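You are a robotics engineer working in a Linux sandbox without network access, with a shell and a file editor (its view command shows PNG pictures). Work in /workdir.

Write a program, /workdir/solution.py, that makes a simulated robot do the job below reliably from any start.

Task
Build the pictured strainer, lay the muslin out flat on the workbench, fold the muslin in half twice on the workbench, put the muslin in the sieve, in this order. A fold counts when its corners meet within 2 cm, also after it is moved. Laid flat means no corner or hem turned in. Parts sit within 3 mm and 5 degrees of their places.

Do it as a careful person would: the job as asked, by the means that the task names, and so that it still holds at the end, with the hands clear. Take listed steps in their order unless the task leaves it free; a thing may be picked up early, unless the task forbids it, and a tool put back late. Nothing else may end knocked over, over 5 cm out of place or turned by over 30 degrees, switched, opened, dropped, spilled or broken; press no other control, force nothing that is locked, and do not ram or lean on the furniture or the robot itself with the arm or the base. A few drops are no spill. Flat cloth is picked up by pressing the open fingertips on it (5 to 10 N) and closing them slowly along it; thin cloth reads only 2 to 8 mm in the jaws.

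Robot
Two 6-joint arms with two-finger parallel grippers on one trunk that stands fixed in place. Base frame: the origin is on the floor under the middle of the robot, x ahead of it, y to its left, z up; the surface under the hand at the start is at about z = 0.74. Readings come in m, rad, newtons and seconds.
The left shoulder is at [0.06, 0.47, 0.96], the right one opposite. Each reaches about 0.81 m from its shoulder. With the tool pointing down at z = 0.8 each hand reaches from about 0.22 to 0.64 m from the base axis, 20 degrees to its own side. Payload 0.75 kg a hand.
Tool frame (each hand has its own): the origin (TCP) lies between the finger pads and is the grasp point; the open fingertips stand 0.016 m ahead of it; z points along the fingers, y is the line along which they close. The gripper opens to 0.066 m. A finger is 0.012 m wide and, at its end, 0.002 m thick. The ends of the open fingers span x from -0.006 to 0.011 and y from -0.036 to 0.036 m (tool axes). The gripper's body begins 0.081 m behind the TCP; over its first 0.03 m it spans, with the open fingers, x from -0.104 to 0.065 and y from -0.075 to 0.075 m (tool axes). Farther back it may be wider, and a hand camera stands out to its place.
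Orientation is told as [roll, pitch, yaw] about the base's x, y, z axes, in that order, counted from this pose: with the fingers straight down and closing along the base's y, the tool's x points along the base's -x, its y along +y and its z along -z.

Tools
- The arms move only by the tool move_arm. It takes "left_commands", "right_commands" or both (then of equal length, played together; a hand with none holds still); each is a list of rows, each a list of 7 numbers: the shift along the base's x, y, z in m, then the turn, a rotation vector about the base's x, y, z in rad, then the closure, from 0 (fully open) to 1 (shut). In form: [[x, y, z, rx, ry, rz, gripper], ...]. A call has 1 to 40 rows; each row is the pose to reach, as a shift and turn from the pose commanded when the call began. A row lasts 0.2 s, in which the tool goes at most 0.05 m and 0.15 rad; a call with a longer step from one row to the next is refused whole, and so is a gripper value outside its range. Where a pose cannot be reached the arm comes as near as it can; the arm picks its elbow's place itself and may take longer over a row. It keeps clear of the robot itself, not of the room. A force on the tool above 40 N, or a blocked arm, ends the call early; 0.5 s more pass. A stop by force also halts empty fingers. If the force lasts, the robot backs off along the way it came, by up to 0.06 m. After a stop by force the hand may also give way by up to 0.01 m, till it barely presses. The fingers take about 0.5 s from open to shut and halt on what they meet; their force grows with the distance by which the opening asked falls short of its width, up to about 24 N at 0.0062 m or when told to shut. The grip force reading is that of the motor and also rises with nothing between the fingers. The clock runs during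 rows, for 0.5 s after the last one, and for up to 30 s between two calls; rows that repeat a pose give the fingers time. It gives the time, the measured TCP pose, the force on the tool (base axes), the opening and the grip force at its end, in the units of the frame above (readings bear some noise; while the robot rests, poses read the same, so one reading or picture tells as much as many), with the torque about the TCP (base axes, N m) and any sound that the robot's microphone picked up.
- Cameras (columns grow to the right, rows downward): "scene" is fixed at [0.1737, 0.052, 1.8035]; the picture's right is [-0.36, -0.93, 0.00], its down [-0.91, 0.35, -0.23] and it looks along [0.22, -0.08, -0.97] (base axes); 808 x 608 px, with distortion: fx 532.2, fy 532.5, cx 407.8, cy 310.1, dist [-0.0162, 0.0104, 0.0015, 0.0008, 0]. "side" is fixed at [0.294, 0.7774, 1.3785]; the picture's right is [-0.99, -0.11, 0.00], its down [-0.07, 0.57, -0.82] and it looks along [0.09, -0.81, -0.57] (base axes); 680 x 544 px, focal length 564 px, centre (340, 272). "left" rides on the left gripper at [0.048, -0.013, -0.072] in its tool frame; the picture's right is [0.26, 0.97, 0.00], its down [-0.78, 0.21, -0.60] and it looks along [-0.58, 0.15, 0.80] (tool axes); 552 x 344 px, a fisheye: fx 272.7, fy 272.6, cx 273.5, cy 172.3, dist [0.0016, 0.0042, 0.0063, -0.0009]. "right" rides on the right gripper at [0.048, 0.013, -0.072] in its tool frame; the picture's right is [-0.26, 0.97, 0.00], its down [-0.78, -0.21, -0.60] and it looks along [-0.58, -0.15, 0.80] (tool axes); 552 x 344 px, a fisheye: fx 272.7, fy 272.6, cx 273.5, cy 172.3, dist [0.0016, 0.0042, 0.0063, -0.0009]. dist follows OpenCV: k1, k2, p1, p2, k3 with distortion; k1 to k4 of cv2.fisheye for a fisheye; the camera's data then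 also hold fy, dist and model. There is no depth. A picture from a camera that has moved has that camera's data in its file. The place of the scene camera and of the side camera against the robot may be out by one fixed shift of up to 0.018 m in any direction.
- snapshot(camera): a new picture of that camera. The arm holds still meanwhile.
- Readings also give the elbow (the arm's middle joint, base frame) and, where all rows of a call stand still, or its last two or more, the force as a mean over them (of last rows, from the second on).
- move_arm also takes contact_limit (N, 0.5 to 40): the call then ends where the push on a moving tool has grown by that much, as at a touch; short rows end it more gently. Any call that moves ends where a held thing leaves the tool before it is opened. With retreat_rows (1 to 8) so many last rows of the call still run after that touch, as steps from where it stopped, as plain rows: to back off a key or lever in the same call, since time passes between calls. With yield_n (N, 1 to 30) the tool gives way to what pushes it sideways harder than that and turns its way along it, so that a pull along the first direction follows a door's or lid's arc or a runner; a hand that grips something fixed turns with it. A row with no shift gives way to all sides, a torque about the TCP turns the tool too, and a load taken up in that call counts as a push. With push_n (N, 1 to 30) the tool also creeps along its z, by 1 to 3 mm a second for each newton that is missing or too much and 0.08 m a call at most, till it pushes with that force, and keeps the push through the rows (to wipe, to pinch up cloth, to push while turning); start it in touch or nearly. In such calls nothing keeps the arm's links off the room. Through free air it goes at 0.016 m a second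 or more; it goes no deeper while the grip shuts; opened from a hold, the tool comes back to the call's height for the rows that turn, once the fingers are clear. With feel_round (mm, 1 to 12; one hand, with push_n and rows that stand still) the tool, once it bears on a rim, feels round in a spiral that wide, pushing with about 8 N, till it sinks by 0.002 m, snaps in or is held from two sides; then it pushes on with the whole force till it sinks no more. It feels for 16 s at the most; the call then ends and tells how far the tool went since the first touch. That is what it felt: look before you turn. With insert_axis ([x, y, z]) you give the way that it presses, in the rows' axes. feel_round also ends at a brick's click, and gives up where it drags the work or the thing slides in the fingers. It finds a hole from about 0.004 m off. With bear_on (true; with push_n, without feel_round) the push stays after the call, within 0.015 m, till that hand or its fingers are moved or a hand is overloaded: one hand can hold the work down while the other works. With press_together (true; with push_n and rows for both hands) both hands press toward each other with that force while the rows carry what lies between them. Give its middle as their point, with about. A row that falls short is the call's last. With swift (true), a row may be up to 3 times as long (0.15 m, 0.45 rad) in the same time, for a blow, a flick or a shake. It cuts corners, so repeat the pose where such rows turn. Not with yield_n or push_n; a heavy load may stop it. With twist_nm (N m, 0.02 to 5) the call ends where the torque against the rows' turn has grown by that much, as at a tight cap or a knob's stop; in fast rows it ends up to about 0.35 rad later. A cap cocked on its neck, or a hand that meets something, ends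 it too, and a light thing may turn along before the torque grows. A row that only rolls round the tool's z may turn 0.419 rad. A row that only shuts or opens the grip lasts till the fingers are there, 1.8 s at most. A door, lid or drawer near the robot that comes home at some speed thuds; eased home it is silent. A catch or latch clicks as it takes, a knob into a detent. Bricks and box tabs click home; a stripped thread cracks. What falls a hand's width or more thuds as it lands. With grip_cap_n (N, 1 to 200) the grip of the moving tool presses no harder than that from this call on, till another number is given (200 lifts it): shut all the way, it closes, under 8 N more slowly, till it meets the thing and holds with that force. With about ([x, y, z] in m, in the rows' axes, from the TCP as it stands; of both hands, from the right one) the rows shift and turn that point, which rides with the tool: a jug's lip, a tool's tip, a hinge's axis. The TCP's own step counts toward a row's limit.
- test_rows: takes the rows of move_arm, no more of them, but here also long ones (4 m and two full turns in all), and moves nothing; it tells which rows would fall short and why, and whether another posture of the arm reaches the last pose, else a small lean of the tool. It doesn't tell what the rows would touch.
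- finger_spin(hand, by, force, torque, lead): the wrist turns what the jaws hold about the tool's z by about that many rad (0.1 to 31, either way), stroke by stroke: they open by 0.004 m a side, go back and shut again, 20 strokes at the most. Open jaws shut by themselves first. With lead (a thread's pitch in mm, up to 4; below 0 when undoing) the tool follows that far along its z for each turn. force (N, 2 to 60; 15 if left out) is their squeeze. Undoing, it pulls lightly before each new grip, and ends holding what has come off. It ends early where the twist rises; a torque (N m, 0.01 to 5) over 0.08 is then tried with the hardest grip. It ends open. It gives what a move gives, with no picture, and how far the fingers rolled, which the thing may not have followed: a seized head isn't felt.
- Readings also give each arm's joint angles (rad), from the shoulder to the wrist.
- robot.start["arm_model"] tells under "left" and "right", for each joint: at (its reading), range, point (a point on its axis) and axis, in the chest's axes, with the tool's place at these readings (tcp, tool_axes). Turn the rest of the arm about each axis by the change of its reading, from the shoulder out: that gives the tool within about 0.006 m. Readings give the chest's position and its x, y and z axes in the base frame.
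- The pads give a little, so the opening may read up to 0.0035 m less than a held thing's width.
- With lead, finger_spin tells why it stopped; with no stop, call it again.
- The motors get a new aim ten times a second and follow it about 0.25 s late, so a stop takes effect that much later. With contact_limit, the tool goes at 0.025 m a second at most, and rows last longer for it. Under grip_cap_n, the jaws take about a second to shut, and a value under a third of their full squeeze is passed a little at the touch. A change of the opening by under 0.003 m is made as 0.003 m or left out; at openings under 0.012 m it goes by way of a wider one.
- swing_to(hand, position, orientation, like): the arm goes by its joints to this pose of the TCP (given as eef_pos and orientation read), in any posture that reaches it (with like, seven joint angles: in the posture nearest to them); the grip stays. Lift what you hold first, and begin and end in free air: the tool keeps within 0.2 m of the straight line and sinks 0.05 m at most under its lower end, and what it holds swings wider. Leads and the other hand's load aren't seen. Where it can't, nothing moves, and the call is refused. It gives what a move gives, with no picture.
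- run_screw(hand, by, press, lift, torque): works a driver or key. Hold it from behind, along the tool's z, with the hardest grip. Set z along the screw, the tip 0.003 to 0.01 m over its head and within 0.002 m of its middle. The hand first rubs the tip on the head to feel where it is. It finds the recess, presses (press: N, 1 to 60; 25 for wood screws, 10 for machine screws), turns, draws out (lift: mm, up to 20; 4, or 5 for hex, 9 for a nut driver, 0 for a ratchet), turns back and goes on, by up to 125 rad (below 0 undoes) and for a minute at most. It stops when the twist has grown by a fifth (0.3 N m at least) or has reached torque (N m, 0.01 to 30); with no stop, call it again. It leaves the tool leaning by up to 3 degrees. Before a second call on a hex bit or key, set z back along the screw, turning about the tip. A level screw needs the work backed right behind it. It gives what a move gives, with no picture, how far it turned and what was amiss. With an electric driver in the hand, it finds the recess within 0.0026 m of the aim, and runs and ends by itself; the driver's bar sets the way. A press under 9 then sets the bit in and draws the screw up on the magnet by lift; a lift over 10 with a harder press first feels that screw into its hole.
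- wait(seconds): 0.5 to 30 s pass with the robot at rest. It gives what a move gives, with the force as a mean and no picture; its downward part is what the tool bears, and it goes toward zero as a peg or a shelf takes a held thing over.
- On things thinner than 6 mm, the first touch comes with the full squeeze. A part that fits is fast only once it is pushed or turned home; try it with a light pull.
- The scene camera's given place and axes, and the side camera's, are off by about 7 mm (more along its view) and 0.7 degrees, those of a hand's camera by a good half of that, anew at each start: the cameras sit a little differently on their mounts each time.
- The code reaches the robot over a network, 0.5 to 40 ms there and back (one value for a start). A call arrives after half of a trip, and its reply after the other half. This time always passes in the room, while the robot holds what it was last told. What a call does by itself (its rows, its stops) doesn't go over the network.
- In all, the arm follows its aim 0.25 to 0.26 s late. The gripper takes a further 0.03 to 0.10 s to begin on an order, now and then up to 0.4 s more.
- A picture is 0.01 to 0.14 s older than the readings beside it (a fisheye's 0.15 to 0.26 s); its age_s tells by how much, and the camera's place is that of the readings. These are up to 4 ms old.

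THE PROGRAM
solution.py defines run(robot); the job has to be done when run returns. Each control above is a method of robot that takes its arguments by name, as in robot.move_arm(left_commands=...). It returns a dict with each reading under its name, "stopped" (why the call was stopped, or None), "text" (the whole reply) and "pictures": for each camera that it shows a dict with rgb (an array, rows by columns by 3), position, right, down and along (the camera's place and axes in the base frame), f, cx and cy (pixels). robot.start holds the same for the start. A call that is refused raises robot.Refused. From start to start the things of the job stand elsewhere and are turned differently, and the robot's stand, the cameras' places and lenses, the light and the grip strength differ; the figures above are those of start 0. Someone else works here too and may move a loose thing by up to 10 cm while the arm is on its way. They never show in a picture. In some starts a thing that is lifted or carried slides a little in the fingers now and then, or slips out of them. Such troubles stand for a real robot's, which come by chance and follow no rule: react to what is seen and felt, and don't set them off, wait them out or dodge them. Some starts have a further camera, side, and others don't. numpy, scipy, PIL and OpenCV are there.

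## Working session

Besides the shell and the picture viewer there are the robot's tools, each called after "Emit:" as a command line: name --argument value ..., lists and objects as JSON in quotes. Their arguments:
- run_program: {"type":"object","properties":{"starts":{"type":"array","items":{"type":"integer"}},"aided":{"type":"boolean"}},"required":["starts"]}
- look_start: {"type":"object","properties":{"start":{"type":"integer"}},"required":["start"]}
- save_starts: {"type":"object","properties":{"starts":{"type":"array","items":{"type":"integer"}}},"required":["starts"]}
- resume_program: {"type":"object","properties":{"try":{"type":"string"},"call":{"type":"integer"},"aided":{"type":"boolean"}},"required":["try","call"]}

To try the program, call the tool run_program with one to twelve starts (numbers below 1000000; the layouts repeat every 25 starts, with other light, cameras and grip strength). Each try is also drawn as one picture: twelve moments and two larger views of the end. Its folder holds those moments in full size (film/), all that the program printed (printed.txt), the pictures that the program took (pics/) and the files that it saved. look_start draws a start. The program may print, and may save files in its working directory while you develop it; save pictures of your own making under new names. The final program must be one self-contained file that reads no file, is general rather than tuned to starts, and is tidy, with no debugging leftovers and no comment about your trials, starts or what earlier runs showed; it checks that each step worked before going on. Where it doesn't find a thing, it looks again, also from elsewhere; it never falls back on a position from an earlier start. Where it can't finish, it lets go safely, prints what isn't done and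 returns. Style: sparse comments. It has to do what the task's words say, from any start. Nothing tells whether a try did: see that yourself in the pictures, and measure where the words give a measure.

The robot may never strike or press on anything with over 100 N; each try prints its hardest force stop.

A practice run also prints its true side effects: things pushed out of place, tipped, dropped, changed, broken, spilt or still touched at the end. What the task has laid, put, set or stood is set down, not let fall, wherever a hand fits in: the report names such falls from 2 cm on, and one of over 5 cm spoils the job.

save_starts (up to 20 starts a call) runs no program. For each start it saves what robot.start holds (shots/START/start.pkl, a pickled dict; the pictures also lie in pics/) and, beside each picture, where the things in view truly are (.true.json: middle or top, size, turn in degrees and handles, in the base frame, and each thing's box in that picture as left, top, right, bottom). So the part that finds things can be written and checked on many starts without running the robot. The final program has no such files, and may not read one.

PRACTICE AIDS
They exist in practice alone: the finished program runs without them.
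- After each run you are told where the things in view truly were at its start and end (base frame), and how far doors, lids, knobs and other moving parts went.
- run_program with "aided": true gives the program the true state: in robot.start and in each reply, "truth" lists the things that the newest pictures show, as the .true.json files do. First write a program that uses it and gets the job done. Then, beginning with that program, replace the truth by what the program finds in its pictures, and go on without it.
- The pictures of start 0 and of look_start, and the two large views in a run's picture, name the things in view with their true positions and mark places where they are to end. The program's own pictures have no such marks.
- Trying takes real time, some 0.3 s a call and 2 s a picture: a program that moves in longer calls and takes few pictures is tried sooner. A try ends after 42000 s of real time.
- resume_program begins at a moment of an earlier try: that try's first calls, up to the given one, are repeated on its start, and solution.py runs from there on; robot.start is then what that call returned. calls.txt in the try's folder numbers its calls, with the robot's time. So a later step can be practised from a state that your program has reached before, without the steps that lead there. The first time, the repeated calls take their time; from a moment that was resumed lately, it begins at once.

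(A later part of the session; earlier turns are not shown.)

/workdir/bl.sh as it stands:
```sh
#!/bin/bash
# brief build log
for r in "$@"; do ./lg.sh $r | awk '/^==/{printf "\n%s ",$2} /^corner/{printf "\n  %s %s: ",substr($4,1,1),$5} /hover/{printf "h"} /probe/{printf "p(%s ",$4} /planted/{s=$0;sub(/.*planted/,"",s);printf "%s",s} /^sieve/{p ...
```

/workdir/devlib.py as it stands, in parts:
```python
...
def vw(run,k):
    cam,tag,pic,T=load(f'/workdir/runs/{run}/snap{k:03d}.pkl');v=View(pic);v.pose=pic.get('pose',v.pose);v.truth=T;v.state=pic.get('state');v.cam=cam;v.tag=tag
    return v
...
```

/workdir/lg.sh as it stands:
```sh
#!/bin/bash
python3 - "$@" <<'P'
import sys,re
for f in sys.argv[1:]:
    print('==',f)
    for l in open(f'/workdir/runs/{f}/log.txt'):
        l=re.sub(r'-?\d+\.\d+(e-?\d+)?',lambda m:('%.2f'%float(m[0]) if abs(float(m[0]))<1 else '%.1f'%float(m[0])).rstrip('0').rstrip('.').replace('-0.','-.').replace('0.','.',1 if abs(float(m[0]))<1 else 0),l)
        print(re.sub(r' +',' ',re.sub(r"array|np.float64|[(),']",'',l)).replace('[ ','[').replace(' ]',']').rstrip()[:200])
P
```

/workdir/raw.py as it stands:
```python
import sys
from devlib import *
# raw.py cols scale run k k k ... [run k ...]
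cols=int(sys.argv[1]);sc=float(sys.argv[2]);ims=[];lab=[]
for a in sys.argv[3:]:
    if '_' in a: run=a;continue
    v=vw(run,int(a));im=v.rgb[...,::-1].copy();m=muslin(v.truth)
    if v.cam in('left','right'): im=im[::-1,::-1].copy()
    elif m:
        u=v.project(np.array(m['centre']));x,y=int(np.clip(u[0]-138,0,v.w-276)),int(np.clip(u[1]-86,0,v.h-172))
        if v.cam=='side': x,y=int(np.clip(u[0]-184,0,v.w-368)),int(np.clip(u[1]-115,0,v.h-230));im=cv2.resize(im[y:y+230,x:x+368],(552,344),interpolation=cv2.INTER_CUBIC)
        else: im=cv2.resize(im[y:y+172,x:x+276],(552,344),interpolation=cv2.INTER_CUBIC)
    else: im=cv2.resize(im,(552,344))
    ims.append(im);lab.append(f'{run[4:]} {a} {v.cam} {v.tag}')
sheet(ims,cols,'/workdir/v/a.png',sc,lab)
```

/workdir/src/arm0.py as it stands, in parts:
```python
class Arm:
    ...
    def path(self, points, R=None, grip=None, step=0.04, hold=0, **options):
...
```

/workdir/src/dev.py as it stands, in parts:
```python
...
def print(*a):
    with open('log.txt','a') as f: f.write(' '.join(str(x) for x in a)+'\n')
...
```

Emit:
run_program --starts '[4,16,8,5,11,21,24,13]' --aided true

```text
start 4: the program ran to its end; ended at 336 s after 270 calls; force stops 2, the hardest at 40 N; side effects: none; picture: runs/022_start4/film.png
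truly, at the start (base frame, m): bamboo leg middle [0.324, 0.265, 0.81], turned 93.0 degrees; bamboo leg middle [0.327, 0.205, 0.81], turned 93.0 degrees; bamboo leg middle [0.33, 0.145, 0.81], turned 93.0 degrees; bamboo leg middle [0.333, 0.086, 0.81], turned 93.0 degrees; sieve middle [0.48, 0.363, 0.772], turned -87.0 degrees; muslin middle [0.525, -0.177, 0.761], its own corners [[0.617, -0.199, 0.753], [0.577, -0.119, 0.74], [0.462, -0.1, 0.741], [0.528, -0.247, 0.741]], 23% lying open; workbench top [0.613, -0.136, 0.74], turned 93.0 degrees; sieve top [0.48, 0.363, 0.772], turned 93.0 degrees; drip stand middle [0.491, 0.123, 0.771], turned -87.0 degrees; parts board middle [0.451, 0.241, 0.75], turned -87.0 degrees; leaflet middle [0.779, 0.214, 0.873], turned -76.0 degrees
truly, at the end (base frame, m): bamboo leg middle [0.645, 0.028, 0.767], turned 43.0 degrees; bamboo leg middle [0.327, 0.205, 0.81], turned 93.0 degrees; bamboo leg middle [0.33, 0.145, 0.81], turned 93.0 degrees; bamboo leg middle [0.333, 0.086, 0.81], turned 93.0 degrees; sieve middle [0.48, 0.363, 0.772], turned -87.0 degrees; muslin middle [0.334, -0.184, 0.73], its own corners [[0.499, -0.272, 0.741], [0.404, -0.021, 0.741], [0.252, -0.095, 0.636], [0.253, -0.317, 0.735]], 74% lying open; workbench top [0.613, -0.136, 0.74], turned 93.0 degrees; sieve top [0.48, 0.363, 0.772], turned 93.0 degrees; basket middle [0.412, -0.516, 0.765], turned -87.0 degrees; steel platter middle [0.587, -0.508, 0.752], turned -87.0 degrees; parts board middle [0.451, 0.241, 0.75], turned -87.0 degrees; drip stand middle [0.491, 0.123, 0.771], turned -87.0 degrees; yellow key middle [0.459, -0.779, 0.773], slid to -0.0 (shut 0.0, open 0.002); small balance middle [0.534, -0.726, 0.772], turned -87.0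 degrees
truly, parts that move: yellow key slides from 0 (shut) to 2 (open) mm: -0 at the start, -0 to -0 on the way, -0 at the end

start 16: the program ran to its end; ended at 457 s after 370 calls; force stops 1, the hardest at 46 N; side effects: none; picture: runs/022_start16/film.png
truly, at the start (base frame, m): bamboo leg middle [0.328, 0.351, 0.81], turned 92.0 degrees; bamboo leg middle [0.33, 0.291, 0.81], turned 92.0 degrees; bamboo leg middle [0.333, 0.231, 0.81], turned 92.0 degrees; bamboo leg middle [0.336, 0.171, 0.81], turned 92.0 degrees; sieve middle [0.512, 0.465, 0.772], turned -10.0 degrees; muslin middle [0.499, -0.123, 0.759], its own corners [[0.584, -0.093, 0.748], [0.516, -0.046, 0.741], [0.424, -0.097, 0.773], [0.525, -0.211, 0.74]], 21% lying open; workbench top [0.615, -0.052, 0.74], turned 92.0 degrees; sieve top [0.512, 0.465, 0.772], turned 170.0 degrees; parts board middle [0.454, 0.326, 0.75], turned -88.0 degrees; drip stand middle [0.494, 0.208, 0.771], turned -88.0 degrees; leaflet middle [0.778, 0.183, 0.873], turned -90.0 degrees
truly, at the end (base frame, m): bamboo leg middle [0.621, 0.124, 0.816], turned 157.0 degrees; bamboo leg middle [0.568, 0.292, 0.816], turned 133.0 degrees; bamboo leg middle [0.453, 0.071, 0.816], turned 100.0 degrees; bamboo leg middle [0.4, 0.239, 0.816], turned 129.0 degrees; sieve middle [0.511, 0.183, 0.883], turned 18.0 degrees; muslin middle [0.394, -0.152, 0.743], its own corners [[0.476, -0.291, 0.741], [0.527, -0.023, 0.741], [0.255, -0.038, 0.739], [0.312, -0.287, 0.753]], 82% lying open; workbench top [0.615, -0.052, 0.74], turned 92.0 degrees; sieve top [0.511, 0.183, 0.883], turned 108.0 degrees; basket middle [0.412, -0.432, 0.765], turned -88.0 degrees; steel platter middle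 [0.587, -0.424, 0.752], turned -88.0 degrees; parts board middle [0.454, 0.326, 0.75], turned -88.0 degrees; drip stand middle [0.51, 0.182, 0.771], turned -72.0 degrees; yellow key middle [0.457, -0.695, 0.773], slid to -0.0 (shut 0.0, open 0.002); small balance middle [0.533, -0.641, 0.772], turned -88.0 degrees
truly, parts that move: yellow key slides from 0 (shut) to 2 (open) mm: -0 at the start, -0 to -0 on the way, -0 at the end

start 8: the program ran to its end; ended at 498 s after 407 calls; force stops 4, the hardest at 52 N; side effects: none; picture: runs/022_start8/film.png
truly, at the start (base frame, m): bamboo leg middle [0.353, 0.195, 0.81], turned 87.0 degrees; bamboo leg middle [0.35, 0.135, 0.81], turned 87.0 degrees; bamboo leg middle [0.347, 0.075, 0.81], turned 87.0 degrees; bamboo leg middle [0.344, 0.015, 0.81], turned 87.0 degrees; sieve middle [0.571, 0.295, 0.772], turned -1.0 degrees; muslin middle [0.395, -0.225, 0.758], its own corners [[0.486, -0.234, 0.744], [0.445, -0.159, 0.741], [0.325, -0.15, 0.741], [0.392, -0.32, 0.741]], 24% lying open; workbench top [0.6, -0.234, 0.74], turned 87.0 degrees; sieve top [0.571, 0.295, 0.772], turned 179.0 degrees; drip stand middle [0.505, 0.036, 0.771], turned -93.0 degrees; parts board middle [0.477, 0.158, 0.75], turned -93.0 degrees; leaflet middle [0.814, -0.119, 0.873], turned -87.0 degrees; basket middle [0.361, -0.592, 0.765], turned -93.0 degrees; steel platter middle [0.536, -0.601, 0.752], turned -93.0 degrees
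truly, at the end (base frame, m): bamboo leg middle [0.438, 0.143, 0.816], turned 80.0 degrees; bamboo leg middle [0.431, -0.033, 0.816], turned 79.0 degrees; bamboo leg middle [0.607, -0.039, 0.816], turned 100.0 degrees; sieve middle [0.522, 0.053, 0.883], turned -2.0 degrees; muslin middle [0.35, -0.27, 0.742], its own corners [[0.53, -0.309, 0.741], [0.367, -0.128, 0.764], [0.266, -0.195, 0.741], [0.312, -0.436, 0.757]], 82% lying open; workbench top [0.6, -0.234, 0.74], turned 87.0 degrees; sieve top [0.522, 0.053, 0.883], turned 88.0 degrees; basket middle [0.361, -0.592, 0.765], turned -93.0 degrees; steel platter middle [0.536, -0.601, 0.752], turned -93.0 degrees; small balance middle [0.461, -0.813, 0.772], turned -93.0 degrees; yellow key middle [0.381, -0.858, 0.773], slid to -0.0 (shut 0.0, open 0.002); parts board middle [0.477, 0.158, 0.75], turned -93.0 degrees; drip stand middle [0.522, 0.052, 0.771], turned -92.0 degrees
truly, parts that move: yellow key slides from 0 (shut) to 2 (open) mm: -0 at the start, -0 to -0 on the way, -0 at the end

start 5: the program ran to its end; ended at 280 s after 220 calls; force stops 6, the hardest at 51 N; side effects: none; picture: runs/022_start5/film.png
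truly, at the start (base frame, m): bamboo leg middle [0.338, 0.324, 0.81], turned 89.0 degrees; bamboo leg middle [0.336, 0.264, 0.81], turned 89.0 degrees; bamboo leg middle [0.335, 0.204, 0.81], turned 89.0 degrees; bamboo leg middle [0.334, 0.144, 0.81], turned 89.0 degrees; sieve middle [0.551, 0.4, 0.772], turned 178.0 degrees; muslin middle [0.461, -0.12, 0.76], its own corners [[0.552, -0.113, 0.741], [0.5, -0.052, 0.741], [0.399, -0.062, 0.741], [0.477, -0.2, 0.741]], 21% lying open; workbench top [0.599, -0.096, 0.74], turned 89.0 degrees; sieve top [0.551, 0.4, 0.772], turned -2.0 degrees; drip stand middle [0.495, 0.171, 0.771], turned -91.0 degrees; parts board middle [0.462, 0.292, 0.75], turned -91.0 degrees; basket middle [0.374, -0.462, 0.765], turned -91.0 degrees
truly, at the end (base frame, m): bamboo leg middle [0.588, 0.261, 0.816], turned 142.0 degrees; bamboo leg middle [0.516, 0.024, 0.816], turned 110.0 degrees; bamboo leg middle [0.433, 0.179, 0.816], turned 140.0 degrees; sieve middle [0.553, 0.143, 0.883], turned -152.0 degrees; muslin middle [0.456, -0.048, 0.752], its own corners [[0.516, -0.069, 0.741], [0.481, -0.033, 0.741], [0.29, -0.03, 0.741], [0.462, -0.049, 0.742]], 31% lying open; workbench top [0.599, -0.096, 0.74], turned 89.0 degrees; sieve top [0.553, 0.143, 0.883], turned 118.0 degrees; drip stand middle [0.552, 0.143, 0.771], turned -62.0 degrees; parts board middle [0.462, 0.292, 0.75], turned -91.0 degrees
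truly, parts that move: yellow key slides from 0 (shut) to 2 (open) mm: -0 at the start, -0 to -0 on the way, -0 at the end

start 11: the program ran to its end; ended at 246 s after 193 calls; force stops 4, the hardest at 44 N; side effects: none; picture: runs/022_start11/film.png
truly, at the start (base frame, m): bamboo leg middle [0.335, 0.333, 0.81], turned 91.0 degrees; bamboo leg middle [0.336, 0.273, 0.81], turned 91.0 degrees; bamboo leg middle [0.337, 0.213, 0.81], turned 91.0 degrees; bamboo leg middle [0.338, 0.153, 0.81], turned 91.0 degrees; sieve middle [0.553, 0.444, 0.772], turned -10.0 degrees; muslin middle [0.397, -0.078, 0.762], its own corners [[0.46, -0.142, 0.754], [0.461, -0.054, 0.74], [0.344, 0.004, 0.742], [0.377, -0.147, 0.741]], 23% lying open; workbench top [0.61, -0.078, 0.74], turned 91.0 degrees; sieve top [0.553, 0.444, 0.772], turned 170.0 degrees; drip stand middle [0.497, 0.186, 0.771], turned -89.0 degrees; parts board middle [0.46, 0.305, 0.75], turned -89.0 degrees; basket middle [0.396, -0.451, 0.765], turned -89.0 degrees
truly, at the end (base frame, m): bamboo leg middle [0.736, 0.135, 0.816], turned 178.0 degrees; bamboo leg middle [0.631, 0.276, 0.816], turned 149.0 degrees; bamboo leg middle [0.596, 0.03, 0.816], turned 120.0 degrees; bamboo leg middle [0.49, 0.17, 0.817], turned 148.0 degrees; sieve middle [0.614, 0.153, 0.883], turned 37.0 degrees; muslin middle [0.577, -0.032, 0.758], its own corners [[0.537, -0.007, 0.741], [0.662, -0.005, 0.743], [0.524, 0.057, 0.745], [0.504, -0.029, 0.741]], 25% lying open; workbench top [0.61, -0.078, 0.74], turned 91.0 degrees; sieve top [0.614, 0.153, 0.883], turned 127.0 degrees; basket middle [0.396, -0.451, 0.765], turned -89.0 degrees; steel platter middle [0.571, -0.448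, 0.752], turned -89.0 degrees; parts board middle [0.461, 0.305, 0.75], turned -89.0 degrees; small balance middle [0.511, -0.664, 0.772], turned -89.0 degrees; yellow key middle [0.433, -0.715, 0.773], slid to -0.0 (shut 0.0, open 0.002)
truly, parts that move: yellow key slides from 0 (shut) to 2 (open) mm: -0 at the start, -0 to -0 on the way, -0 at the end

start 21: the program ran to its end; ended at 340 s after 259 calls; force stops 1, the hardest at 48 N; side effects: none; picture: runs/022_start21/film.png
truly, at the start (base frame, m): bamboo leg middle [0.302, 0.255, 0.81], turned 93.0 degrees; bamboo leg middle [0.305, 0.195, 0.81], turned 93.0 degrees; bamboo leg middle [0.308, 0.135, 0.81], turned 93.0 degrees; bamboo leg middle [0.311, 0.075, 0.81], turned 93.0 degrees; sieve middle [0.5, 0.386, 0.772], turned 174.0 degrees; muslin middle [0.452, -0.169, 0.762], its own corners [[0.538, -0.221, 0.745], [0.503, -0.106, 0.741], [0.405, -0.084, 0.743], [0.436, -0.254, 0.741]], 22% lying open; workbench top [0.591, -0.147, 0.74], turned 93.0 degrees; sieve top [0.5, 0.386, 0.772], turned -6.0 degrees; drip stand middle [0.469, 0.113, 0.771], turned -87.0 degrees; parts board middle [0.428, 0.231, 0.75], turned -87.0 degrees; basket middle [0.39, -0.527, 0.765], turned -87.0 degrees; steel platter middle [0.565, -0.518, 0.752], turned -87.0 degrees
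truly, at the end (base frame, m): bamboo leg middle [0.555, 0.032, 0.83], turned 145.0 degrees; bamboo leg middle [0.305, 0.195, 0.81], turned 93.0 degrees; bamboo leg middle [0.308, 0.135, 0.81], turned 93.0 degrees; bamboo leg middle [0.311, 0.075, 0.81], turned 93.0 degrees; sieve middle [0.5, 0.386, 0.772], turned 174.0 degrees; muslin middle [0.331, -0.14, 0.741], its own corners [[0.447, -0.272, 0.741], [0.437, -0.007, 0.741], [0.209, -0.091, 0.709], [0.238, -0.268, 0.714]], 71% lying open; workbench top [0.591, -0.147, 0.74], turned 93.0 degrees; sieve top [0.5, 0.386, 0.772], turned -6.0 degrees; basket middle [0.39, -0.527, 0.765], turned -87.0 degrees; steel platter middle [0.565, -0.518, 0.752], turned -87.0 degrees; parts board middle [0.428, 0.231, 0.75], turned -87.0 degrees; drip stand middle [0.469, 0.113, 0.771], turned -87.0 degrees; small balance middle [0.513, -0.736, 0.772], turned -87.0 degrees; yellow key middle [0.437, -0.79, 0.773], slid to -0.0 (shut 0.0, open 0.002)
truly, parts that move: yellow key slides from 0 (shut) to 2 (open) mm: -0 at the start, -0 to -0 on the way, -0 at the end

start 24: the program ran to its end; ended at 458 s after 375 calls; force stops 4, the hardest at 49 N; side effects: none; picture: runs/022_start24/film.png
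truly, at the start (base frame, m): bamboo leg middle [0.334, 0.231, 0.81], turned 89.0 degrees; bamboo leg middle [0.333, 0.171, 0.81], turned 89.0 degrees; bamboo leg middle [0.332, 0.111, 0.81], turned 89.0 degrees; bamboo leg middle [0.331, 0.052, 0.81], turned 89.0 degrees; sieve middle [0.534, 0.339, 0.772], turned 12.0 degrees; muslin middle [0.368, -0.229, 0.759], its own corners [[0.454, -0.236, 0.759], [0.407, -0.161, 0.741], [0.295, -0.185, 0.742], [0.386, -0.335, 0.741]], 23% lying open; workbench top [0.596, -0.188, 0.74], turned 89.0 degrees; sieve top [0.534, 0.339, 0.772], turned -168.0 degrees; drip stand middle [0.491, 0.079, 0.771], turned -91.0 degrees; parts board middle [0.458, 0.199, 0.75], turned -91.0 degrees
truly, at the end (base frame, m): bamboo leg middle [0.581, 0.165, 0.816], turned 98.0 degrees; bamboo leg middle [0.403, -0.009, 0.816], turned 82.0 degrees; bamboo leg middle [0.405, 0.167, 0.816], turned 97.0 degrees; bamboo leg middle [0.579, -0.011, 0.816], turned 103.0 degrees; sieve middle [0.492, 0.078, 0.883], turned 0.0 degrees; muslin middle [0.389, -0.309, 0.741], its own corners [[0.568, -0.39, 0.741], [0.463, -0.138, 0.741], [0.219, -0.227, 0.723], [0.312, -0.471, 0.753]], 98% lying open; workbench top [0.596, -0.188, 0.74], turned 89.0 degrees; sieve top [0.492, 0.078, 0.883], turned 90.0 degrees; basket middle [0.373, -0.567, 0.765], turned -86.0 degrees; steel platter middle [0.545, -0.557, 0.752], turned -91.0 degrees; parts board middle [0.459, 0.199, 0.75], turned -91.0 degrees; drip stand middle [0.492, 0.078, 0.771], turned -91.0 degrees; yellow key middle [0.399, -0.82, 0.773], slid to -0.0 (shut 0.0, open 0.002); small balance middle [0.478, -0.771, 0.772], turned -91.0 degrees
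truly, parts that move: yellow key slides from 0 (shut) to 2 (open) mm: -0 at the start, -0 to -0 on the way, -0 at the end

start 13: the program ran to its end; ended at 239 s after 193 calls; force stops 4, the hardest at 40 N; side effects: none; picture: runs/022_start13/film.png
truly, at the start (base frame, m): bamboo leg middle [0.297, 0.266, 0.81], turned 96.0 degrees; bamboo leg middle [0.303, 0.206, 0.81], turned 96.0 degrees; bamboo leg middle [0.31, 0.147, 0.81], turned 96.0 degrees; bamboo leg middle [0.317, 0.087, 0.81], turned 96.0 degrees; sieve middle [0.535, 0.38, 0.772], turned 8.0 degrees; muslin middle [0.517, -0.193, 0.76], its own corners [[0.613, -0.18, 0.748], [0.549, -0.131, 0.741], [0.449, -0.156, 0.741], [0.525, -0.291, 0.741]], 21% lying open; workbench top [0.611, -0.116, 0.74], turned 96.0 degrees; sieve top [0.535, 0.38, 0.772], turned -172.0 degrees; drip stand middle [0.472, 0.135, 0.771], turned -84.0 degrees; parts board middle [0.424, 0.25, 0.75], turned -84.0 degrees
truly, at the end (base frame, m): bamboo leg middle [0.652, -0.002, 0.815], turned -157.0 degrees; bamboo leg middle [0.527, 0.122, 0.821], turned 158.0 degrees; bamboo leg middle [0.526, -0.126, 0.81], turned 112.0 degrees; bamboo leg middle [0.403, -0.003, 0.816], turned 157.0 degrees; sieve middle [0.565, -0.009, 0.878], turned 25.0 degrees; muslin middle [0.52, -0.197, 0.759], its own corners [[0.614, -0.182, 0.747], [0.579, -0.13, 0.741], [0.472, -0.185, 0.741], [0.525, -0.297, 0.741]], 19% lying open; workbench top [0.611, -0.116, 0.74], turned 96.0 degrees; sieve top [0.565, -0.009, 0.879], turned -68.0 degrees; basket middle [0.435, -0.508, 0.765], turned -84.0 degrees; steel platter middle [0.609, -0.489, 0.752], turned -84.0 degrees; parts board middle [0.424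, 0.25, 0.75], turned -84.0 degrees; small balance middle [0.571, -0.709, 0.772], turned -84.0 degrees; yellow key middle [0.499, -0.768, 0.773], slid to -0.0 (shut 0.0, open 0.002); drip stand middle [0.527, -0.001, 0.77], turned -45.0 degrees; pouch middle [0.477, -0.881, 0.759]
truly, parts that move: yellow key slides from 0 (shut) to 2 (open) mm: -0 at the start, -0 to -0 on the way, -0 at the end
```

```bash
cd /workdir && for s in 4 21; do ./lg.sh 022_start$s | head -16; done; ./bl.sh 022_start{16,8,5,11,24,13} | cut -c1-170 | sed 's/| *STOP.*//' 
```

```text
== 022_start4
corner 1 -1 left .66 52.9 .47 -.8 -0
 leg seen .89 [.84 1.4 -.73]
 leg seen .86 [1.7 1.4 -1]
 lost .83 .46
FAIL leg
end 72.2
home [-.19 -.19]
state 72 open .23 sides [102. 90. 117. 161.]
 pinch [left 1.7 [8 5 4] right 7.7 [1 -3 1]]
hang 87 open .13 l [334. 227. 19. 209.] 1.7 r [248. 305. 220. 31.] 1.7 sides [239. 226. 220. 226.]
laid 91 open .13 l [338. 245. 358. 434.] 1.7 r [254. 328. 430. 387.] 1.7 sides [239. 226. 220. 226.]
state 96 open .85 sides [236. 246. 256. 254.]
 pinch [left 2.4 [-3 -3 4] right 1.9 [1 1 1]]
hang 109 open .11 l [351. 233. 15. 239.] 1.7 r [255. 347. 252. 13.] 1.7 sides [267. 266. 224. 252.]
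laid 113 open .11 l [382. 241. 375. 463.] 1.7 r [283. 348. 447. 387.] 1.7 sides [267. 266. 224. 252.]
== 022_start21
corner 1 -1 left .58 51.7 .44 -.8 -0
 leg seen .92 [1.8 -.71 -1.1]
 leg seen .75 [2 -1.6 -1.7]
 lost .8 .48
FAIL leg
end 69.8
home [-.19 -.19]
state 70 open .22 sides [107. 120. 100. 173.]
 pinch [left 1.9 [4 3 3] right 0 [2 1 2]]
 pinch [right 1.6 [-4 -2 1]]
hang 92 open .11 l [350. 227. 12. 254.] 1.9 r [263. 347. 249. 15.] 1.6 sides [262. 258. 224. 263.]
laid 96 open .11 l [348. 263. 376. 455.] 1.9 r [259. 372. 450. 376.] 1.6 sides [262. 258. 224. 263.]
state 102 open .96 sides [273. 270. 249. 265.]
FLAT 101.5
CYC 0 l fly 22 ang 44 w 8.3 8.3 off [-5 -3 4] def [5 16] [-2 10] moved -10 35 .95

022_start16 
  l .42: hhhhhhp(22.7] hhhp(14.5]  .91 [.5 .67 .91] [-.34 -.3] TRUE [.5 -.6 .5] 0
  l .1: hhhp(15.6]  .9 [-2.2 .41 4.8] [-.14 .28] TRUE [1.2 -0. -.5] 0
  l .1: hhhhp(14.4]  .92 [1.6 -.26 .11] [.81 -.31] TRUE [-1.2 0. .5] 0
  l .1: hhhhp(13.1]  .93 [-1.3 -.29 2.2] [-.17 .42] TRUE [-1. .3 -.5] 0
  sieve left .15 wwwww |  end TRUE [-1.1 -.9 135.] 0 0 [.86 .91] [[0. -.2 -.5] 0 [.3 1. -.5] 0 [-1.3 -1. -.5] 0 [-1. .3 -.5] 0] | end 199.3 
022_start8 
  r .58: hhhhp(17.6] hhp(19.5] hhhhhp(14.7]  .92 [-3.1 -.44 .21] [1.8 1] TRUE [.3 -1. -.5] 0
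  l .5: hhhhhp(12.6]  .92 [-3.2 2 -1.3] [1.2 -.71] TRUE [1. .3 -.5] 0
  r .34: hhhp(20.9] hhhhhp(12]  .95 [-1.3 -2.1 1.7] [.32 .03] TRUE [-1. -.3 .5] 0
  l .1: hhhhhhhhp(15]  .9 [2.6 -2.3 -19.6] [.19 .35] TRUE [4.9 -2.7 12.5] 5
  sieve left .22 wwwwwww |  end TRUE [1.1 -.9 135.] 0 0 [.86 .91] [[1.3 -1. -.5] 0 [1. .3 -.5] 0 [0. -1.2 -.5] 0 [-.2 0. -.5] 0] | end 259.6 
022_start5 
  l .5: hhhhhhp(14]  .95 [-1.2 .39 1.6] [.83 -.25] TRUE [0. 0. -.5] 0
  l .1: hhp(15.1]  .91 [-1.2 -.28 4.2] [.26 -.13] TRUE [-0. 1. -.5] 0
  l .1: hhhp(12.4]  .93 [.27 2.1 -.42] [1.1 -.5] TRUE [-1. -1.1 -.5] 0
  l .1: hhhp(13.2]  .9 [-.72 .89 3.1] [-.17 -.03] TRUE [-.1 1. .5] 0
  sieve left .06 wwwww |  end TRUE [1. 0. 135.] 0 0 [.86 .91] [[.1 -1. -.5] 0 [1. .1 -.5] 0 [-1. -.1 -.5] 0 [-.1 1. -.5] 0] | end 182.5 
022_start11 
  l .5: hhhhp(12.8]  .94 [.99 -.17 .33] [-.39 .15] TRUE [-0. -1. -.5] 0
  l .1: hhhp(15.4]  .8 [.91 .24 4.4] [-.62 .17] TRUE [1. -0. -.5] 0
  l .1: hhhhhhhp(14.2]  .9 [1.1 -.04 .54] [1.3 -.23] TRUE [-1. 0. .5] 0
  l .1: hhhhp(13.3]  .89 [-1.3 -.37 3.4] [.14 -.13] TRUE [-1. .1 -.5] 0
  sieve left .13 wwwww |  end TRUE [-0. -1. 135.] 0 0 [.86 .91] [[-0. -0. -.5] 0 [0. -0. -.5] 0 [-1.1 -1. -.5] 0 [-1. .1 -.5] 0] | end 196.3 
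022_start24 
  r .66: hhhhhhp(13.9]  .89 [-.93 2.5 -.93] [.21 -.27] TRUE [.1 -1. -.5] 0
  l .26: hhhhhp(15.4]  .92 [-.58 -.5 1.7] [.82 -.09] TRUE [1. .1 -.5] 0
  l .18: hhhhhp(14.7]  .74 [-.92 -.43 -.69] [2.2 -1.9] TRUE [0. -1. .5] 0
  l .1: hhp(14.6]  .9 [-.01 -.64 4.7] [.14 .2] TRUE [-1. -0. .5] 0
  sieve left .16 wwwww |  end TRUE [0. -0. 135.] 0 1 [.86 .91] [[1. 0. -.5] 0 [-0. 1. -.5] 0 [0. -1. -.5] 0 [-1. -0. -.5] 0] | end 202.9 
022_start13 
  l .5: hhhhp(12.7]  .81 [-1.2 .32 2] [1.1 -.23] TRUE [1.9 .7 -.5] 0
  l .1: hhhhhhp(13.6]  .86 [-3.7 .21 2.1] [.22 .29] TRUE [.9 .4 -.5] 0
  l .1: hhhhp(13]  .89 [-1.4 1.1 -.52] [.56 -.15] TRUE [-.9 -.4 -.5] 0
  l .1: hhhp(12.7]  .87 [-1.9 .27 5.1] [-.06 .36] TRUE [-.5 -.1 -.5] 0
  sieve left .08 wwwwww |  end TRUE [-.1 -1. 135.] 0 0 [.86 .91] [[.4 -.9 -.5] 0 [.9 .4 -.5] 0 [-.9 -.4 -.5] 0 [-.5 -.1 -.5] 0] | end 190.3 
```

```bash
cd /workdir && for s in 4 21 16 8 5 11 24 13; do ./lg.sh 022_start$s | sed -n '1p;/^home/,$p' | cut -c1-110; done
```

```text
== 022_start4
home [-.19 -.19]
state 72 open .23 sides [102. 90. 117. 161.]
 pinch [left 1.7 [8 5 4] right 7.7 [1 -3 1]]
hang 87 open .13 l [334. 227. 19. 209.] 1.7 r [248. 305. 220. 31.] 1.7 sides [239. 226. 220. 226.]
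laid 91 open .13 l [338. 245. 358. 434.] 1.7 r [254. 328. 430. 387.] 1.7 sides [239. 226. 220. 226.]
state 96 open .85 sides [236. 246. 256. 254.]
 pinch [left 2.4 [-3 -3 4] right 1.9 [1 1 1]]
hang 109 open .11 l [351. 233. 15. 239.] 1.7 r [255. 347. 252. 13.] 1.7 sides [267. 266. 224. 252.]
laid 113 open .11 l [382. 241. 375. 463.] 1.7 r [283. 348. 447. 387.] 1.7 sides [267. 266. 224. 252.]
state 119 open .97 sides [265. 273. 262. 262.]
FLAT 118.7
CYC 0 l rev 14 ang 43 w 1.7 1.7 off [-4 -4 4] def [-5 7] [3 17] moved 7 41 .98
CYC 0 r rev 14 ang 43 w 0 0 off [3 -1 1] def [-14 1] [-14 1] moved 1 42 .98
CYC 1 l wipe 22 ang 43 w 5 1.7 off [-3 -3 4] def [3 17] [2 8] moved -24 49 .9
CYC 1 r wipe 22 ang 46 w 6.5 6.2 off [1 1 1] def [7 18] [21 21] moved -7 50 .9
CYC 2 l ground 14 ang 0 w 1.7 1.4 off [-1 -2 4] def [2 8] [7 15] moved 8 57 .96
CYC 2 r ground 14 ang 0 w 0 0 off [2 -1 2] def [-14 1] [-12 1] moved -1 58 .96
CYC 3 l air15 22 ang 0 w 1.4 1.4 off [0 -3 4] def [7 15] [1 10] moved -10 65 .95
CYC 3 r air15 22 ang 0 w 0 0 off [2 -3 2] def [-12 1] [-13 1] moved 4 66 .95
CYC 4 l air25 14 ang 40 w 1.7 1.7 off [-3 -4 4] def [1 10] [1 0] moved -3 73 .95
CYC 4 r air25 14 ang 46 w .7 1 off [0 1 2] def [30 17] [30 13] moved 3 74 .95
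CYC 5 l fly 22 ang 40 w 1.9 1.9 off [-5 -3 4] def [1 0] [1 -4] moved -7 81 .92
CYC 5 r fly 22 ang 40 w 1.2 1 off [3 -1 2] def [-13 1] [-13 1] moved 6 82 .92
 STOP 242.4 stopped in row 4 left hand: the force on the tool passed its limit at 40 N the readings are from a
 STOP 243.6 stopped in row 4 left hand: the force on the tool passed its limit at 40 N the readings are from a
CYC 6 l rev 22 ang 0 w 0 0 off [-8 5 -10] def [1 -4] [2 -19] moved 6 89 .93
CYC 6 r rev 22 ang 0 w 1.7 0 off [1 -2 2] def [-13 1] [-7 1] moved 1 90 .93
CYC 7 l wipe 14 ang 0 w 0 0 off [-2 2 -8] def [2 -19] [5 -26] moved 1 97 .94
CYC 7 r wipe 14 ang 0 w 0 0 off [0 -1 1] def [30 13] [26 14] moved -4 98 .94
CYC 8 l ground 22 ang 40 w 2.2 2.2 off [-13 2 -14] def [5 -26] [45 -64] moved 11 105 .81
CYC 8 r ground 22 ang 40 w .5 0 off [4 1 2] def [-8 1] [-16 1] moved 22 106 .81
 STOP 295 stopped in row 5 left hand: the held thing left the tool; the commanded pose is now the measured one
CYC 9 l air15 14 ang 42 w 0 0 off [1 -1 3] def [45 -64] [50 -65] moved 1 113 .81
CYC 9 r air15 14 ang 42 w 0 0 off [4 -1 2] def [-16 1] [-19 1] moved 0 114 .81
CYC 10 l air25 22 ang 0 w 0 0 off [2 0 6] def [50 -65] [61 -86] moved 3 121 .79
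CYC 10 r air25 22 ang 0 w 1.7 1.7 off [0 -4 2] def [11 12] [12 7] moved -5 122 .79
 STOP 328.6 stopped in row 5 left hand: the held thing left the tool; the commanded pose is now the measured o
CYC 11 l fly 14 ang 0 w 1.7 0 off [-7 -11 4] def [61 -86] [78 -104] moved -1 129 .74
CYC 11 r fly 14 ang 0 w 0 0 off [2 1 0] def [-15 1] [-15 1] moved 19 130 .74
== 022_start21
home [-.19 -.19]
state 70 open .22 sides [107. 120. 100. 173.]
 pinch [left 1.9 [4 3 3] right 0 [2 1 2]]
 pinch [right 1.6 [-4 -2 1]]
hang 92 open .11 l [350. 227. 12. 254.] 1.9 r [263. 347. 249. 15.] 1.6 sides [262. 258. 224. 263.]
laid 96 open .11 l [348. 263. 376. 455.] 1.9 r [259. 372. 450. 376.] 1.6 sides [262. 258. 224. 263.]
state 102 open .96 sides [273. 270. 249. 265.]
FLAT 101.5
CYC 0 l fly 22 ang 44 w 8.3 8.3 off [-5 -3 4] def [5 16] [-2 10] moved -10 35 .95
CYC 0 r fly 22 ang 44 w 0 0 off [4 0 3] def [-15 1] [-13 1] moved 4 36 .95
 STOP 130.8 stopped in row 3 right hand: the held thing left the tool; the commanded pose is now the measured 
CYC 1 l rev 14 ang 43 w 1.6 1.6 off [-2 -4 4] def [-2 10] [1 9] moved 4 43 .96
CYC 1 r rev 14 ang 46 w 1.3 0 off [-7 -1 1] def [-5 1] [-7 1] moved -3 44 .96
CYC 2 l wipe 22 ang 0 w 1.6 1.6 off [-2 -2 4] def [1 9] [55 13] moved -30 51 .7
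CYC 2 r wipe 22 ang 0 w 0 0 off [5 -2 3] def [-12 1] [7 1] moved 110 52 .7
 STOP 170 stopped in row 2 left hand: the force on the tool passed its limit at 48 N the readings are from aft
CYC 3 l ground 14 ang 0 w 0 0 off [-11 1 -10] def [55 13] [47 -31] moved -3 59 .71
CYC 3 r ground 14 ang 0 w 0 0 off [4 -2 3] def [7 1] [11 1] moved 2 60 .71
CYC 4 l air15 22 ang 6 w 0 0 off [5 0 18] def [47 -31] [47 -31] moved 0 67 .71
CYC 4 r air15 22 ang 46 w 0 0 off [-7 -7 6] def [59 -26] [59 -26] moved 0 68 .71
CYC 5 l air25 14 ang 0 w 0 0 off [3 2 21] def [47 -31] [47 -31] moved 0 75 .71
CYC 5 r air25 14 ang 40 w 0 0 off [-3 1 16] def [11 1] [11 1] moved 0 76 .71
CYC 6 l fly 14 ang 0 w 0 0 off [3 1 34] def [47 -31] [47 -31] moved 0 83 .71
CYC 6 r fly 14 ang 0 w 0 0 off [-1 1 30] def [11 1] [11 1] moved 0 84 .71
CYC 7 l rev 22 ang 0 w 0 0 off [3 1 33] def [47 -31] [47 -31] moved 0 91 .71
CYC 7 r rev 22 ang 0 w 0 0 off [-10 -6 22] def [59 -26] [59 -26] moved 0 92 .71
CYC 8 l wipe 14 ang 0 w 0 0 off [2 2 37] def [47 -31] [47 -31] moved 0 99 .71
CYC 8 r wipe 14 ang 40 w 0 0 off [-3 2 28] def [11 1] [11 1] moved 0 100 .71
CYC 9 l ground 22 ang 6 w 0 0 off [3 3 36] def [47 -31] [47 -31] moved 0 107 .71
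CYC 9 r ground 22 ang 40 w 0 0 off [-3 1 28] def [11 1] [11 1] moved 0 108 .71
CYC 10 l air15 14 ang 0 w 0 0 off [2 3 36] def [47 -31] [47 -31] moved 0 115 .71
CYC 10 r air15 14 ang 0 w 0 0 off [-10 -7 22] def [59 -26] [59 -26] moved 0 116 .71
CYC 11 l air25 22 ang 0 w 0 0 off [2 4 34] def [47 -31] [47 -31] moved 0 123 .71
CYC 11 r air25 22 ang 0 w 0 0 off [-6 -1 27] def [11 1] [11 1] moved 0 124 .71
== 022_start16
home [-.21 -.21]
state 199 open .21 sides [132. 83. 110. 156.]
 pinch [left 1.8 [-5 -6 5] right 1.6 [6 0 3]]
hang 213 open .07 l [373. 265. 7. 255.] 1.6 r [255. 342. 241. 18.] 1.6 sides [247. 255. 269. 258.]
laid 217 open .07 l [396. 270. 376. 452.] 1.8 r [284. 344. 444. 369.] 1.6 sides [247. 255. 269. 258.]
state 222 open .96 sides [254. 270. 266. 260.]
FLAT 222.2
CYC 0 l rev 14 ang 23 w 0 0 off [0 6 -8] def [-9 9] [-21 4] moved 6 82 .8
CYC 0 r rev 14 ang 46 w 1.4 1.4 off [5 0 3] def [-8 1] [38 1] moved 49 83 .8
CYC 1 l wipe 22 ang 34 w 0 0 off [8 13 41] def [-21 4] [-21 4] moved 0 90 .8
CYC 1 r wipe 22 ang 6 w 0 0 off [16 -34 67] def [54 14] [54 14] moved 0 91 .8
CYC 2 l ground 14 ang 0 w 0 0 off [1 13 36] def [-21 4] [-21 4] moved 0 98 .8
CYC 2 r ground 14 ang 0 w 0 0 off [10 -31 61] def [38 1] [38 1] moved 0 99 .8
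CYC 3 l air15 22 ang 0 w 0 0 off [1 13 36] def [-21 4] [-21 4] moved 0 106 .8
CYC 3 r air15 22 ang 0 w 0 0 off [11 -34 58] def [38 1] [38 1] moved 0 107 .8
CYC 4 l air25 14 ang 34 w 24.2 0 off [-5 20 51] def [-21 4] [-21 4] moved 0 114 .8
CYC 4 r air25 14 ang 12 w 23.9 0 off [-2 -57 89] def [54 14] [54 14] moved 0 115 .8
CYC 5 l fly 22 ang 34 w 0 0 off [-8 20 46] def [-21 4] [-21 4] moved 0 122 .8
CYC 5 r fly 22 ang 46 w 0 0 off [2 -49 96] def [38 1] [38 1] moved 0 123 .8
CYC 6 l rev 22 ang 0 w 0 0 off [-7 17 49] def [-21 4] [-21 4] moved 0 130 .8
CYC 6 r rev 22 ang 0 w 0 0 off [-5 -56 83] def [38 1] [38 1] moved 0 131 .8
CYC 7 l wipe 14 ang 0 w 23.7 0 off [-8 23 55] def [-21 4] [-21 4] moved 0 138 .8
CYC 7 r wipe 14 ang 17 w 24.4 0 off [-12 -63 93] def [54 14] [54 14] moved 0 139 .8
CYC 8 l ground 22 ang 34 w 11 0 off [10 -109 155] def [-21 4] [-21 4] moved 0 146 .8
CYC 8 r ground 22 ang 46 w 10.6 0 off [-210 41 139] def [38 1] [38 1] moved 0 147 .8
CYC 9 l air15 14 ang 34 w 24.2 0 off [14 -100 66] def [-21 4] [-21 4] moved 0 154 .8
CYC 9 r air15 14 ang 46 w 23.9 0 off [-214 47 112] def [38 1] [38 1] moved 0 155 .8
CYC 10 l air25 22 ang 0 w 5.1 0 off [25 -86 217] def [-21 4] [-21 4] moved 0 162 .8
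CYC 10 r air25 22 ang 11 w 5.1 0 off [-150 -18 422] def [54 14] [54 14] moved 0 163 .8
 STOP 440.8 stopped in row 19 left hand: the force on the tool passed its limit at 46 N the readings are from 
CYC 11 l fly 14 ang 0 w 0 0 off [3 0 7] def [-21 4] [-18 -1] moved 14 170 .82
CYC 11 r fly 14 ang 0 w 1.2 1.2 off [5 -8 2] def [38 1] [37 1] moved -10 171 .82
== 022_start8
home [-.21 -.17]
state 260 open .24 sides [127. 86. 120. 183.]
 pinch [left 1.9 [-4 -7 12] right 1.5 [4 1 2]]
hang 273 open .1 l [339. 236. 33. 234.] 1.9 r [264. 314. 239. 18.] 1.5 sides [265. 213. 212. 256.]
laid 278 open .1 l [365. 237. 351. 444.] 1.9 r [292. 314. 428. 382.] 1.5 sides [265. 213. 212. 256.]
state 284 open .92 sides [260. 261. 238. 250.]
FLAT 283.5
CYC 0 l air25 22 ang 34 w 2.8 1.5 off [-2 -6 12] def [7 2] [7 3] moved 0 100 .94
CYC 0 r air25 22 ang 34 w 0 0 off [3 -2 1] def [-16 1] [-16 1] moved 0 101 .94
 STOP 308.7 stopped in row 3 left hand: the force on the tool passed its limit at 43 N the readings are from a
CYC 1 l fly 14 ang 33 w 0 0 off [7 0 18] def [7 3] [7 3] moved 1 108 .94
CYC 1 r fly 14 ang 46 w 0 0 off [5 3 11] def [8 14] [9 14] moved -1 109 .94
CYC 2 l rev 22 ang 23 w 1.9 1.9 off [-1 -2 11] def [7 3] [25 1] moved 10 116 .89
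CYC 2 r rev 22 ang 0 w 1.5 0 off [2 -4 1] def [-15 1] [-27 1] moved -4 117 .89
CYC 3 l wipe 14 ang 17 w 19.2 2.2 off [-11 3 11] def [25 1] [41 -44] moved -16 124 .83
CYC 3 r wipe 14 ang 0 w 20.1 0 off [12 -12 0] def [-27 1] [-19 1] moved 42 125 .83
 STOP 359.2 stopped in row 2 right hand: the force on the tool passed its limit at 47 N the readings are from 
CYC 4 l ground 22 ang 34 w 3.1 1.5 off [2 -7 11] def [41 -45] [53 1] moved 14 132 .8
CYC 4 r ground 22 ang 46 w 0 0 off [4 -1 12] def [6 13] [-10 14] moved 1 133 .8
 STOP 393.5 stopped in row 2 right hand: the force on the tool passed its limit at 52 N the readings are from 
CYC 5 l air15 14 ang 39 w 1.9 1.9 off [2 -7 10] def [53 1] [82 1] moved 42 140 .76
CYC 5 r air15 14 ang 39 w 0 0 off [-1 1 15] def [-28 1] [-26 1] moved -3 141 .76
CYC 6 l air25 14 ang 57 w 1.9 1.9 off [2 0 13] def [82 1] [84 1] moved 10 148 .75
CYC 6 r air25 14 ang 0 w 0 0 off [-3 5 1] def [-26 1] [-32 1] moved -13 149 .75
CYC 7 l fly 22 ang 63 w 2.2 1.9 off [-3 -17 13] def [84 1] [85 1] moved -10 156 .76
CYC 7 r fly 22 ang 0 w 1.5 1.5 off [17 -9 0] def [-18 14] [-28 18] moved -18 157 .76
 STOP 438.1 stopped in row 3 right hand: the force on the tool passed its limit at 45 N the readings are from 
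CYC 8 l rev 14 ang 32 w 20.1 1.9 off [-2 -13 11] def [85 1] [95 1] moved 1 164 .72
CYC 8 r rev 14 ang 32 w 20.8 0 off [22 -7 0] def [-27 1] [-36 1] moved 3 165 .72
CYC 9 l wipe 22 ang 40 w 1.5 1.5 off [7 2 11] def [36 4] [54 24] moved 9 172 .83
CYC 9 r wipe 22 ang 25 w 0 0 off [-5 3 1] def [-36 1] [-17 1] moved 36 173 .83
 STOP 473.3 stopped in row 5 left hand: the held thing left the tool; the commanded pose is now the measured o
CYC 10 l ground 14 ang 17 w 1.5 .9 off [-5 -10 11] def [76 1] [86 3] moved 3 180 .82
CYC 10 r ground 14 ang 0 w 1.5 1.5 off [-5 -1 1] def [-23 18] [-25 17] moved -9 181 .82
CYC 11 l air15 22 ang 40 w 31.9 0 off [-12 -5 31] def [86 3] [70 1] moved 5 188 .82
CYC 11 r air15 22 ang 0 w 31.6 0 off [11 -7 1] def [-19 1] [-8 1] moved -15 189 .82
== 022_start5
home [-.19 -.19]
state 182 open .21 sides [115. 80. 101. 159.]
 STOP 192.6 stopped in row 12 left hand: the force on the tool passed its limit at 40 N the readings are from 
 pinch [left 1.8 [-6 -1 1] right 0 [6 0 2]]
 pinch [right 0 [4 -1 2]]
 pinch [right 0 [1 -2 2]]
hang 212 open .1 l [298. 206. 11. 239.] 1.8 sides [64. 109. 201. 236.]
laid 216 open .1 l [244. 241. 372. 225.] 1.8 sides [64. 109. 201. 236.]
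state 221 open .31 sides [58. 50. 197. 178.]
 pinch [left 0 [-33 43 77] right 0 [22 -117 79]]
 pinch [left 0 [-31 46 76] right 0 [20 -113 81]]
 pinch [left 0 [-47 63 147] right 0 [31 -156 181]]
hang 256 open .31 sides [58. 50. 197. 178.]
laid 257 open .31 sides [58. 50. 197. 178.]
state 262 open .31 sides [58. 50. 197. 178.]
 pinch [left 0 [-4 40 1] right 0 [7 -92 -2]]
 STOP 272.3 stopped in row 2 right hand: the force on the tool passed its limit at 51 N the readings are from 
 STOP 273.3 stopped in row 2 right hand: the force on the tool passed its limit at 50 N the readings are from 
 STOP 274.7 stopped in row 5 left hand: the force on the tool passed its limit at 40 N the readings are from a
 pinch [left 34.9 [-9 -3 10] right 35.3 [-3 -10 12]]
 STOP 277.8 stopped in row 8 left hand: the force on the tool passed its limit at 40 N the readings are from a
laid 278 open .31 l [163. 140. 173. 130.] 0 r [309. 270. 144. 257.] 0 sides [58. 49. 197. 178.]
 STOP 280.5 stopped in row 3 left hand: the force on the tool passed its limit at 50 N the readings are from a
state 280 open .31 sides [58. 50. 191. 173.]
== 022_start11
home [-.19 -.19]
state 196 open .23 sides [84. 89. 131. 155.]
 STOP 204.3 stopped in row 3 left hand: the force on the tool passed its limit at 40 N the readings are from a
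 pinch [left 29.5 [-8 9 2] right 30 [-5 -15 2]]
laid 209 open .23 l [332. 322. 380. 384.] 0 r [324. 371. 455. 375.] 0 sides [84. 89. 131. 155.]
state 214 open .23 sides [95. 89. 127. 173.]
 pinch [left 1.8 [1 -3 3] right 1.4 [1 -1 1]]
laid 226 open .23 l [324. 312. 368. 387.] 1.8 r [316. 365. 452. 371.] 0 sides [95. 89. 127. 173.]
state 230 open .25 sides [40. 117. 169. 83.]
 STOP 235.8 stopped in row 22 left hand: the force on the tool passed its limit at 44 N the readings are from 
 STOP 238.6 stopped in row 2 left hand: the force on the tool passed its limit at 40 N the readings are from a
 pinch [left 29.8 [0 -13 83] right 30 [-1 -10 48]]
 STOP 240.4 stopped in row 5 right hand: the force on the tool passed its limit at 40 N the readings are from 
laid 240 open .25 l [97. 161. 94. 108.] 0 r [73. 146. 125. 64.] 0 sides [40. 117. 159. 87.]
state 246 open .25 sides [40. 125. 151. 88.]
== 022_start24
home [-.19 -.19]
state 203 open .23 sides [121. 90. 115. 175.]
 pinch [left 1.5 [0 -3 3] right 0 [2 2 2]]
 pinch [right 0 [1 0 1]]
 pinch [right 1.8 [2 1 2]]
hang 231 open .09 l [361. 263. 5. 258.] 1.5 r [259. 351. 243. 20.] 1.5 sides [260. 246. 263. 263.]
laid 235 open .09 l [372. 290. 382. 465.] 1.5 r [278. 375. 455. 389.] 1.5 sides [260. 246. 263. 263.]
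state 241 open .96 sides [268. 271. 270. 259.]
FLAT 240.8
CYC 0 l ground 14 ang 42 w 0 0 off [-5 -2 3] def [0 2] [-10 6] moved -10 82 .98
CYC 0 r ground 14 ang 42 w .3 .3 off [3 0 1] def [-7 1] [-8 1] moved 0 83 .98
 STOP 270.9 stopped in row 5 left hand: the held thing left the tool; the commanded pose is now the measured o
CYC 1 l air15 22 ang 40 w .9 0 off [-3 -4 3] def [-10 6] [-4 10] moved 2 90 .99
CYC 1 r air15 22 ang 46 w 1.5 1.5 off [0 1 1] def [-5 9] [-7 3] moved -9 91 .99
CYC 2 l air25 14 ang 11 w 1.5 1.5 off [-2 -1 3] def [-4 10] [3 16] moved -6 98 .94
CYC 2 r air25 14 ang 0 w 0 0 off [3 -2 1] def [-8 1] [-17 1] moved 4 99 .94
CYC 3 l fly 22 ang 17 w 1.8 1.8 off [-2 -1 2] def [3 16] [5 10] moved -5 106 .89
CYC 3 r fly 22 ang 0 w 0 0 off [-1 -2 1] def [-17 1] [-19 1] moved 7 107 .89
CYC 4 l rev 14 ang 40 w 1.5 1.5 off [-3 -1 2] def [5 10] [5 6] moved 0 114 .92
CYC 4 r rev 14 ang 46 w .9 .6 off [0 1 1] def [-3 4] [-6 8] moved -6 115 .92
 STOP 345.7 stopped in row 4 right hand: the held thing left the tool; the commanded pose is now the measured 
CYC 5 l wipe 22 ang 40 w 1.5 1.5 off [0 -1 2] def [5 6] [3 4] moved 2 122 .91
CYC 5 r wipe 22 ang 40 w 0 0 off [2 0 1] def [-19 1] [-15 1] moved 0 123 .91
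CYC 6 l ground 22 ang 11 w 0 0 off [-1 3 3] def [3 4] [-14 4] moved -8 130 .96
CYC 6 r ground 22 ang 0 w .6 .9 off [2 -4 1] def [-15 1] [-10 1] moved -3 131 .96
 STOP 383.2 stopped in row 4 right hand: the force on the tool passed its limit at 49 N the readings are from 
CYC 7 l air15 14 ang 6 w 0 0 off [-2 -10 2] def [-14 4] [-21 2] moved 8 138 .95
CYC 7 r air15 14 ang 0 w .9 .6 off [11 -6 1] def [-1 9] [20 11] moved 14 139 .95
CYC 8 l air25 22 ang 32 w 2.1 2.1 off [3 1 3] def [-21 2] [11 4] moved 1 146 .91
CYC 8 r air25 22 ang 32 w 0 0 off [-2 0 2] def [-2 1] [-18 1] moved 16 147 .91
 STOP 412.1 stopped in row 4 left hand: the force on the tool passed its limit at 40 N the readings are from a
CYC 9 l fly 14 ang 35 w 0 0 off [11 1 14] def [11 4] [3 -5] moved -7 154 .93
CYC 9 r fly 14 ang 35 w 0 0 off [1 3 18] def [-18 1] [-17 1] moved 1 155 .93
 STOP 436.3 stopped in row 2 left hand: the force on the tool passed its limit at 44 N the readings are from a
 STOP 437.6 stopped in row 4 left hand: the force on the tool passed its limit at 40 N the readings are from a
CYC 10 l rev 22 ang 6 w 32.1 0 off [-12 1 2] def [3 -5] [37 -62] moved 38 162 .93
CYC 10 r rev 22 ang 0 w 32.1 1.5 off [-3 -17 3] def [7 11] [-10 13] moved -53 163 .93
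CYC 11 l wipe 14 ang 29 w 0 0 off [3 1 7] def [37 -62] [-1 -17] moved -3 170 .98
CYC 11 r wipe 14 ang 0 w 0 0 off [2 1 2] def [-8 1] [-16 1] moved -43 171 .98
== 022_start13
home [-.19 -.19]
state 190 open .21 sides [142. 81. 103. 155.]
 STOP 196.5 stopped in row 26 left hand: the force on the tool passed its limit at 40 N the readings are from 
 STOP 198.8 stopped in row 9 left hand: the force on the tool passed its limit at 40 N the readings are from a
 STOP 200.1 stopped in row 4 left hand: the force on the tool passed its limit at 40 N the readings are from a
 pinch [left 30.1 [10 -28 137] right 30 [20 -2 19]]
 STOP 202.9 stopped in row 11 left hand: the force on the tool passed its limit at 40 N the readings are from 
laid 203 open .21 l [180. 150. 156. 216.] 9.2 r [209. 237. 252. 193.] 0 sides [142. 81. 103. 155.]
state 208 open .19 sides [146. 63. 120. 124.]
 pinch [left 30 [-32 54 126] right 30 [-2 -118 104]]
laid 220 open .19 l [448. 429. 451. 506.] 0 r [420. 452. 441. 391.] 0 sides [146. 63. 120. 124.]
state 224 open .19 sides [146. 63. 120. 124.]
 STOP 228.1 stopped in row 15 left hand: the arm was blocked arm near the other arm; the commanded pose is now
 STOP 229.2 stopped in row 3 left hand: the arm was blocked arm near the other arm; the commanded pose is now 
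 pinch [left 30 [-16 60 95] right 30 [15 -111 67]]
laid 234 open .19 l [425. 406. 436. 492.] 0 r [381. 416. 411. 357.] 0 sides [146. 63. 120. 124.]
state 240 open .19 sides [146. 63. 120. 124.]
```

```bash
cd /workdir && ls runs/022_start16 | grep -v snap; wc -l runs/022_start16/calls.txt; sed -n '205,210p' runs/022_start16/calls.txt | cut -c1-300; python3 raw.py 3 0.8 022_start4 $(python3 - <<'E'
import sys;sys.path.insert(0,'/workdir')
from devlib import *
print(*[k for k in range(1,30) if vw('022_start4',k).tag=='align_leg'])
E
) 022_start21 $(python3 - <<'E'
import sys;sys.path.insert(0,'/workdir')
from devlib import *
print(*[k for k in range(1,30) if vw('022_start21',k).tag=='align_leg'])
E
) 022_start24 82 90 98 106
```

```text
built.pkl
calls.txt
film
film.png
log.txt
pics
printed.txt
solution.py
state.pkl
370 runs/022_start16/calls.txt
205 259.6 s move_arm
206 259.7 s snapshot
207 259.7 s snapshot
208 264.3 s move_arm
209 264.3 s snapshot
210 264.5 s snapshot
```

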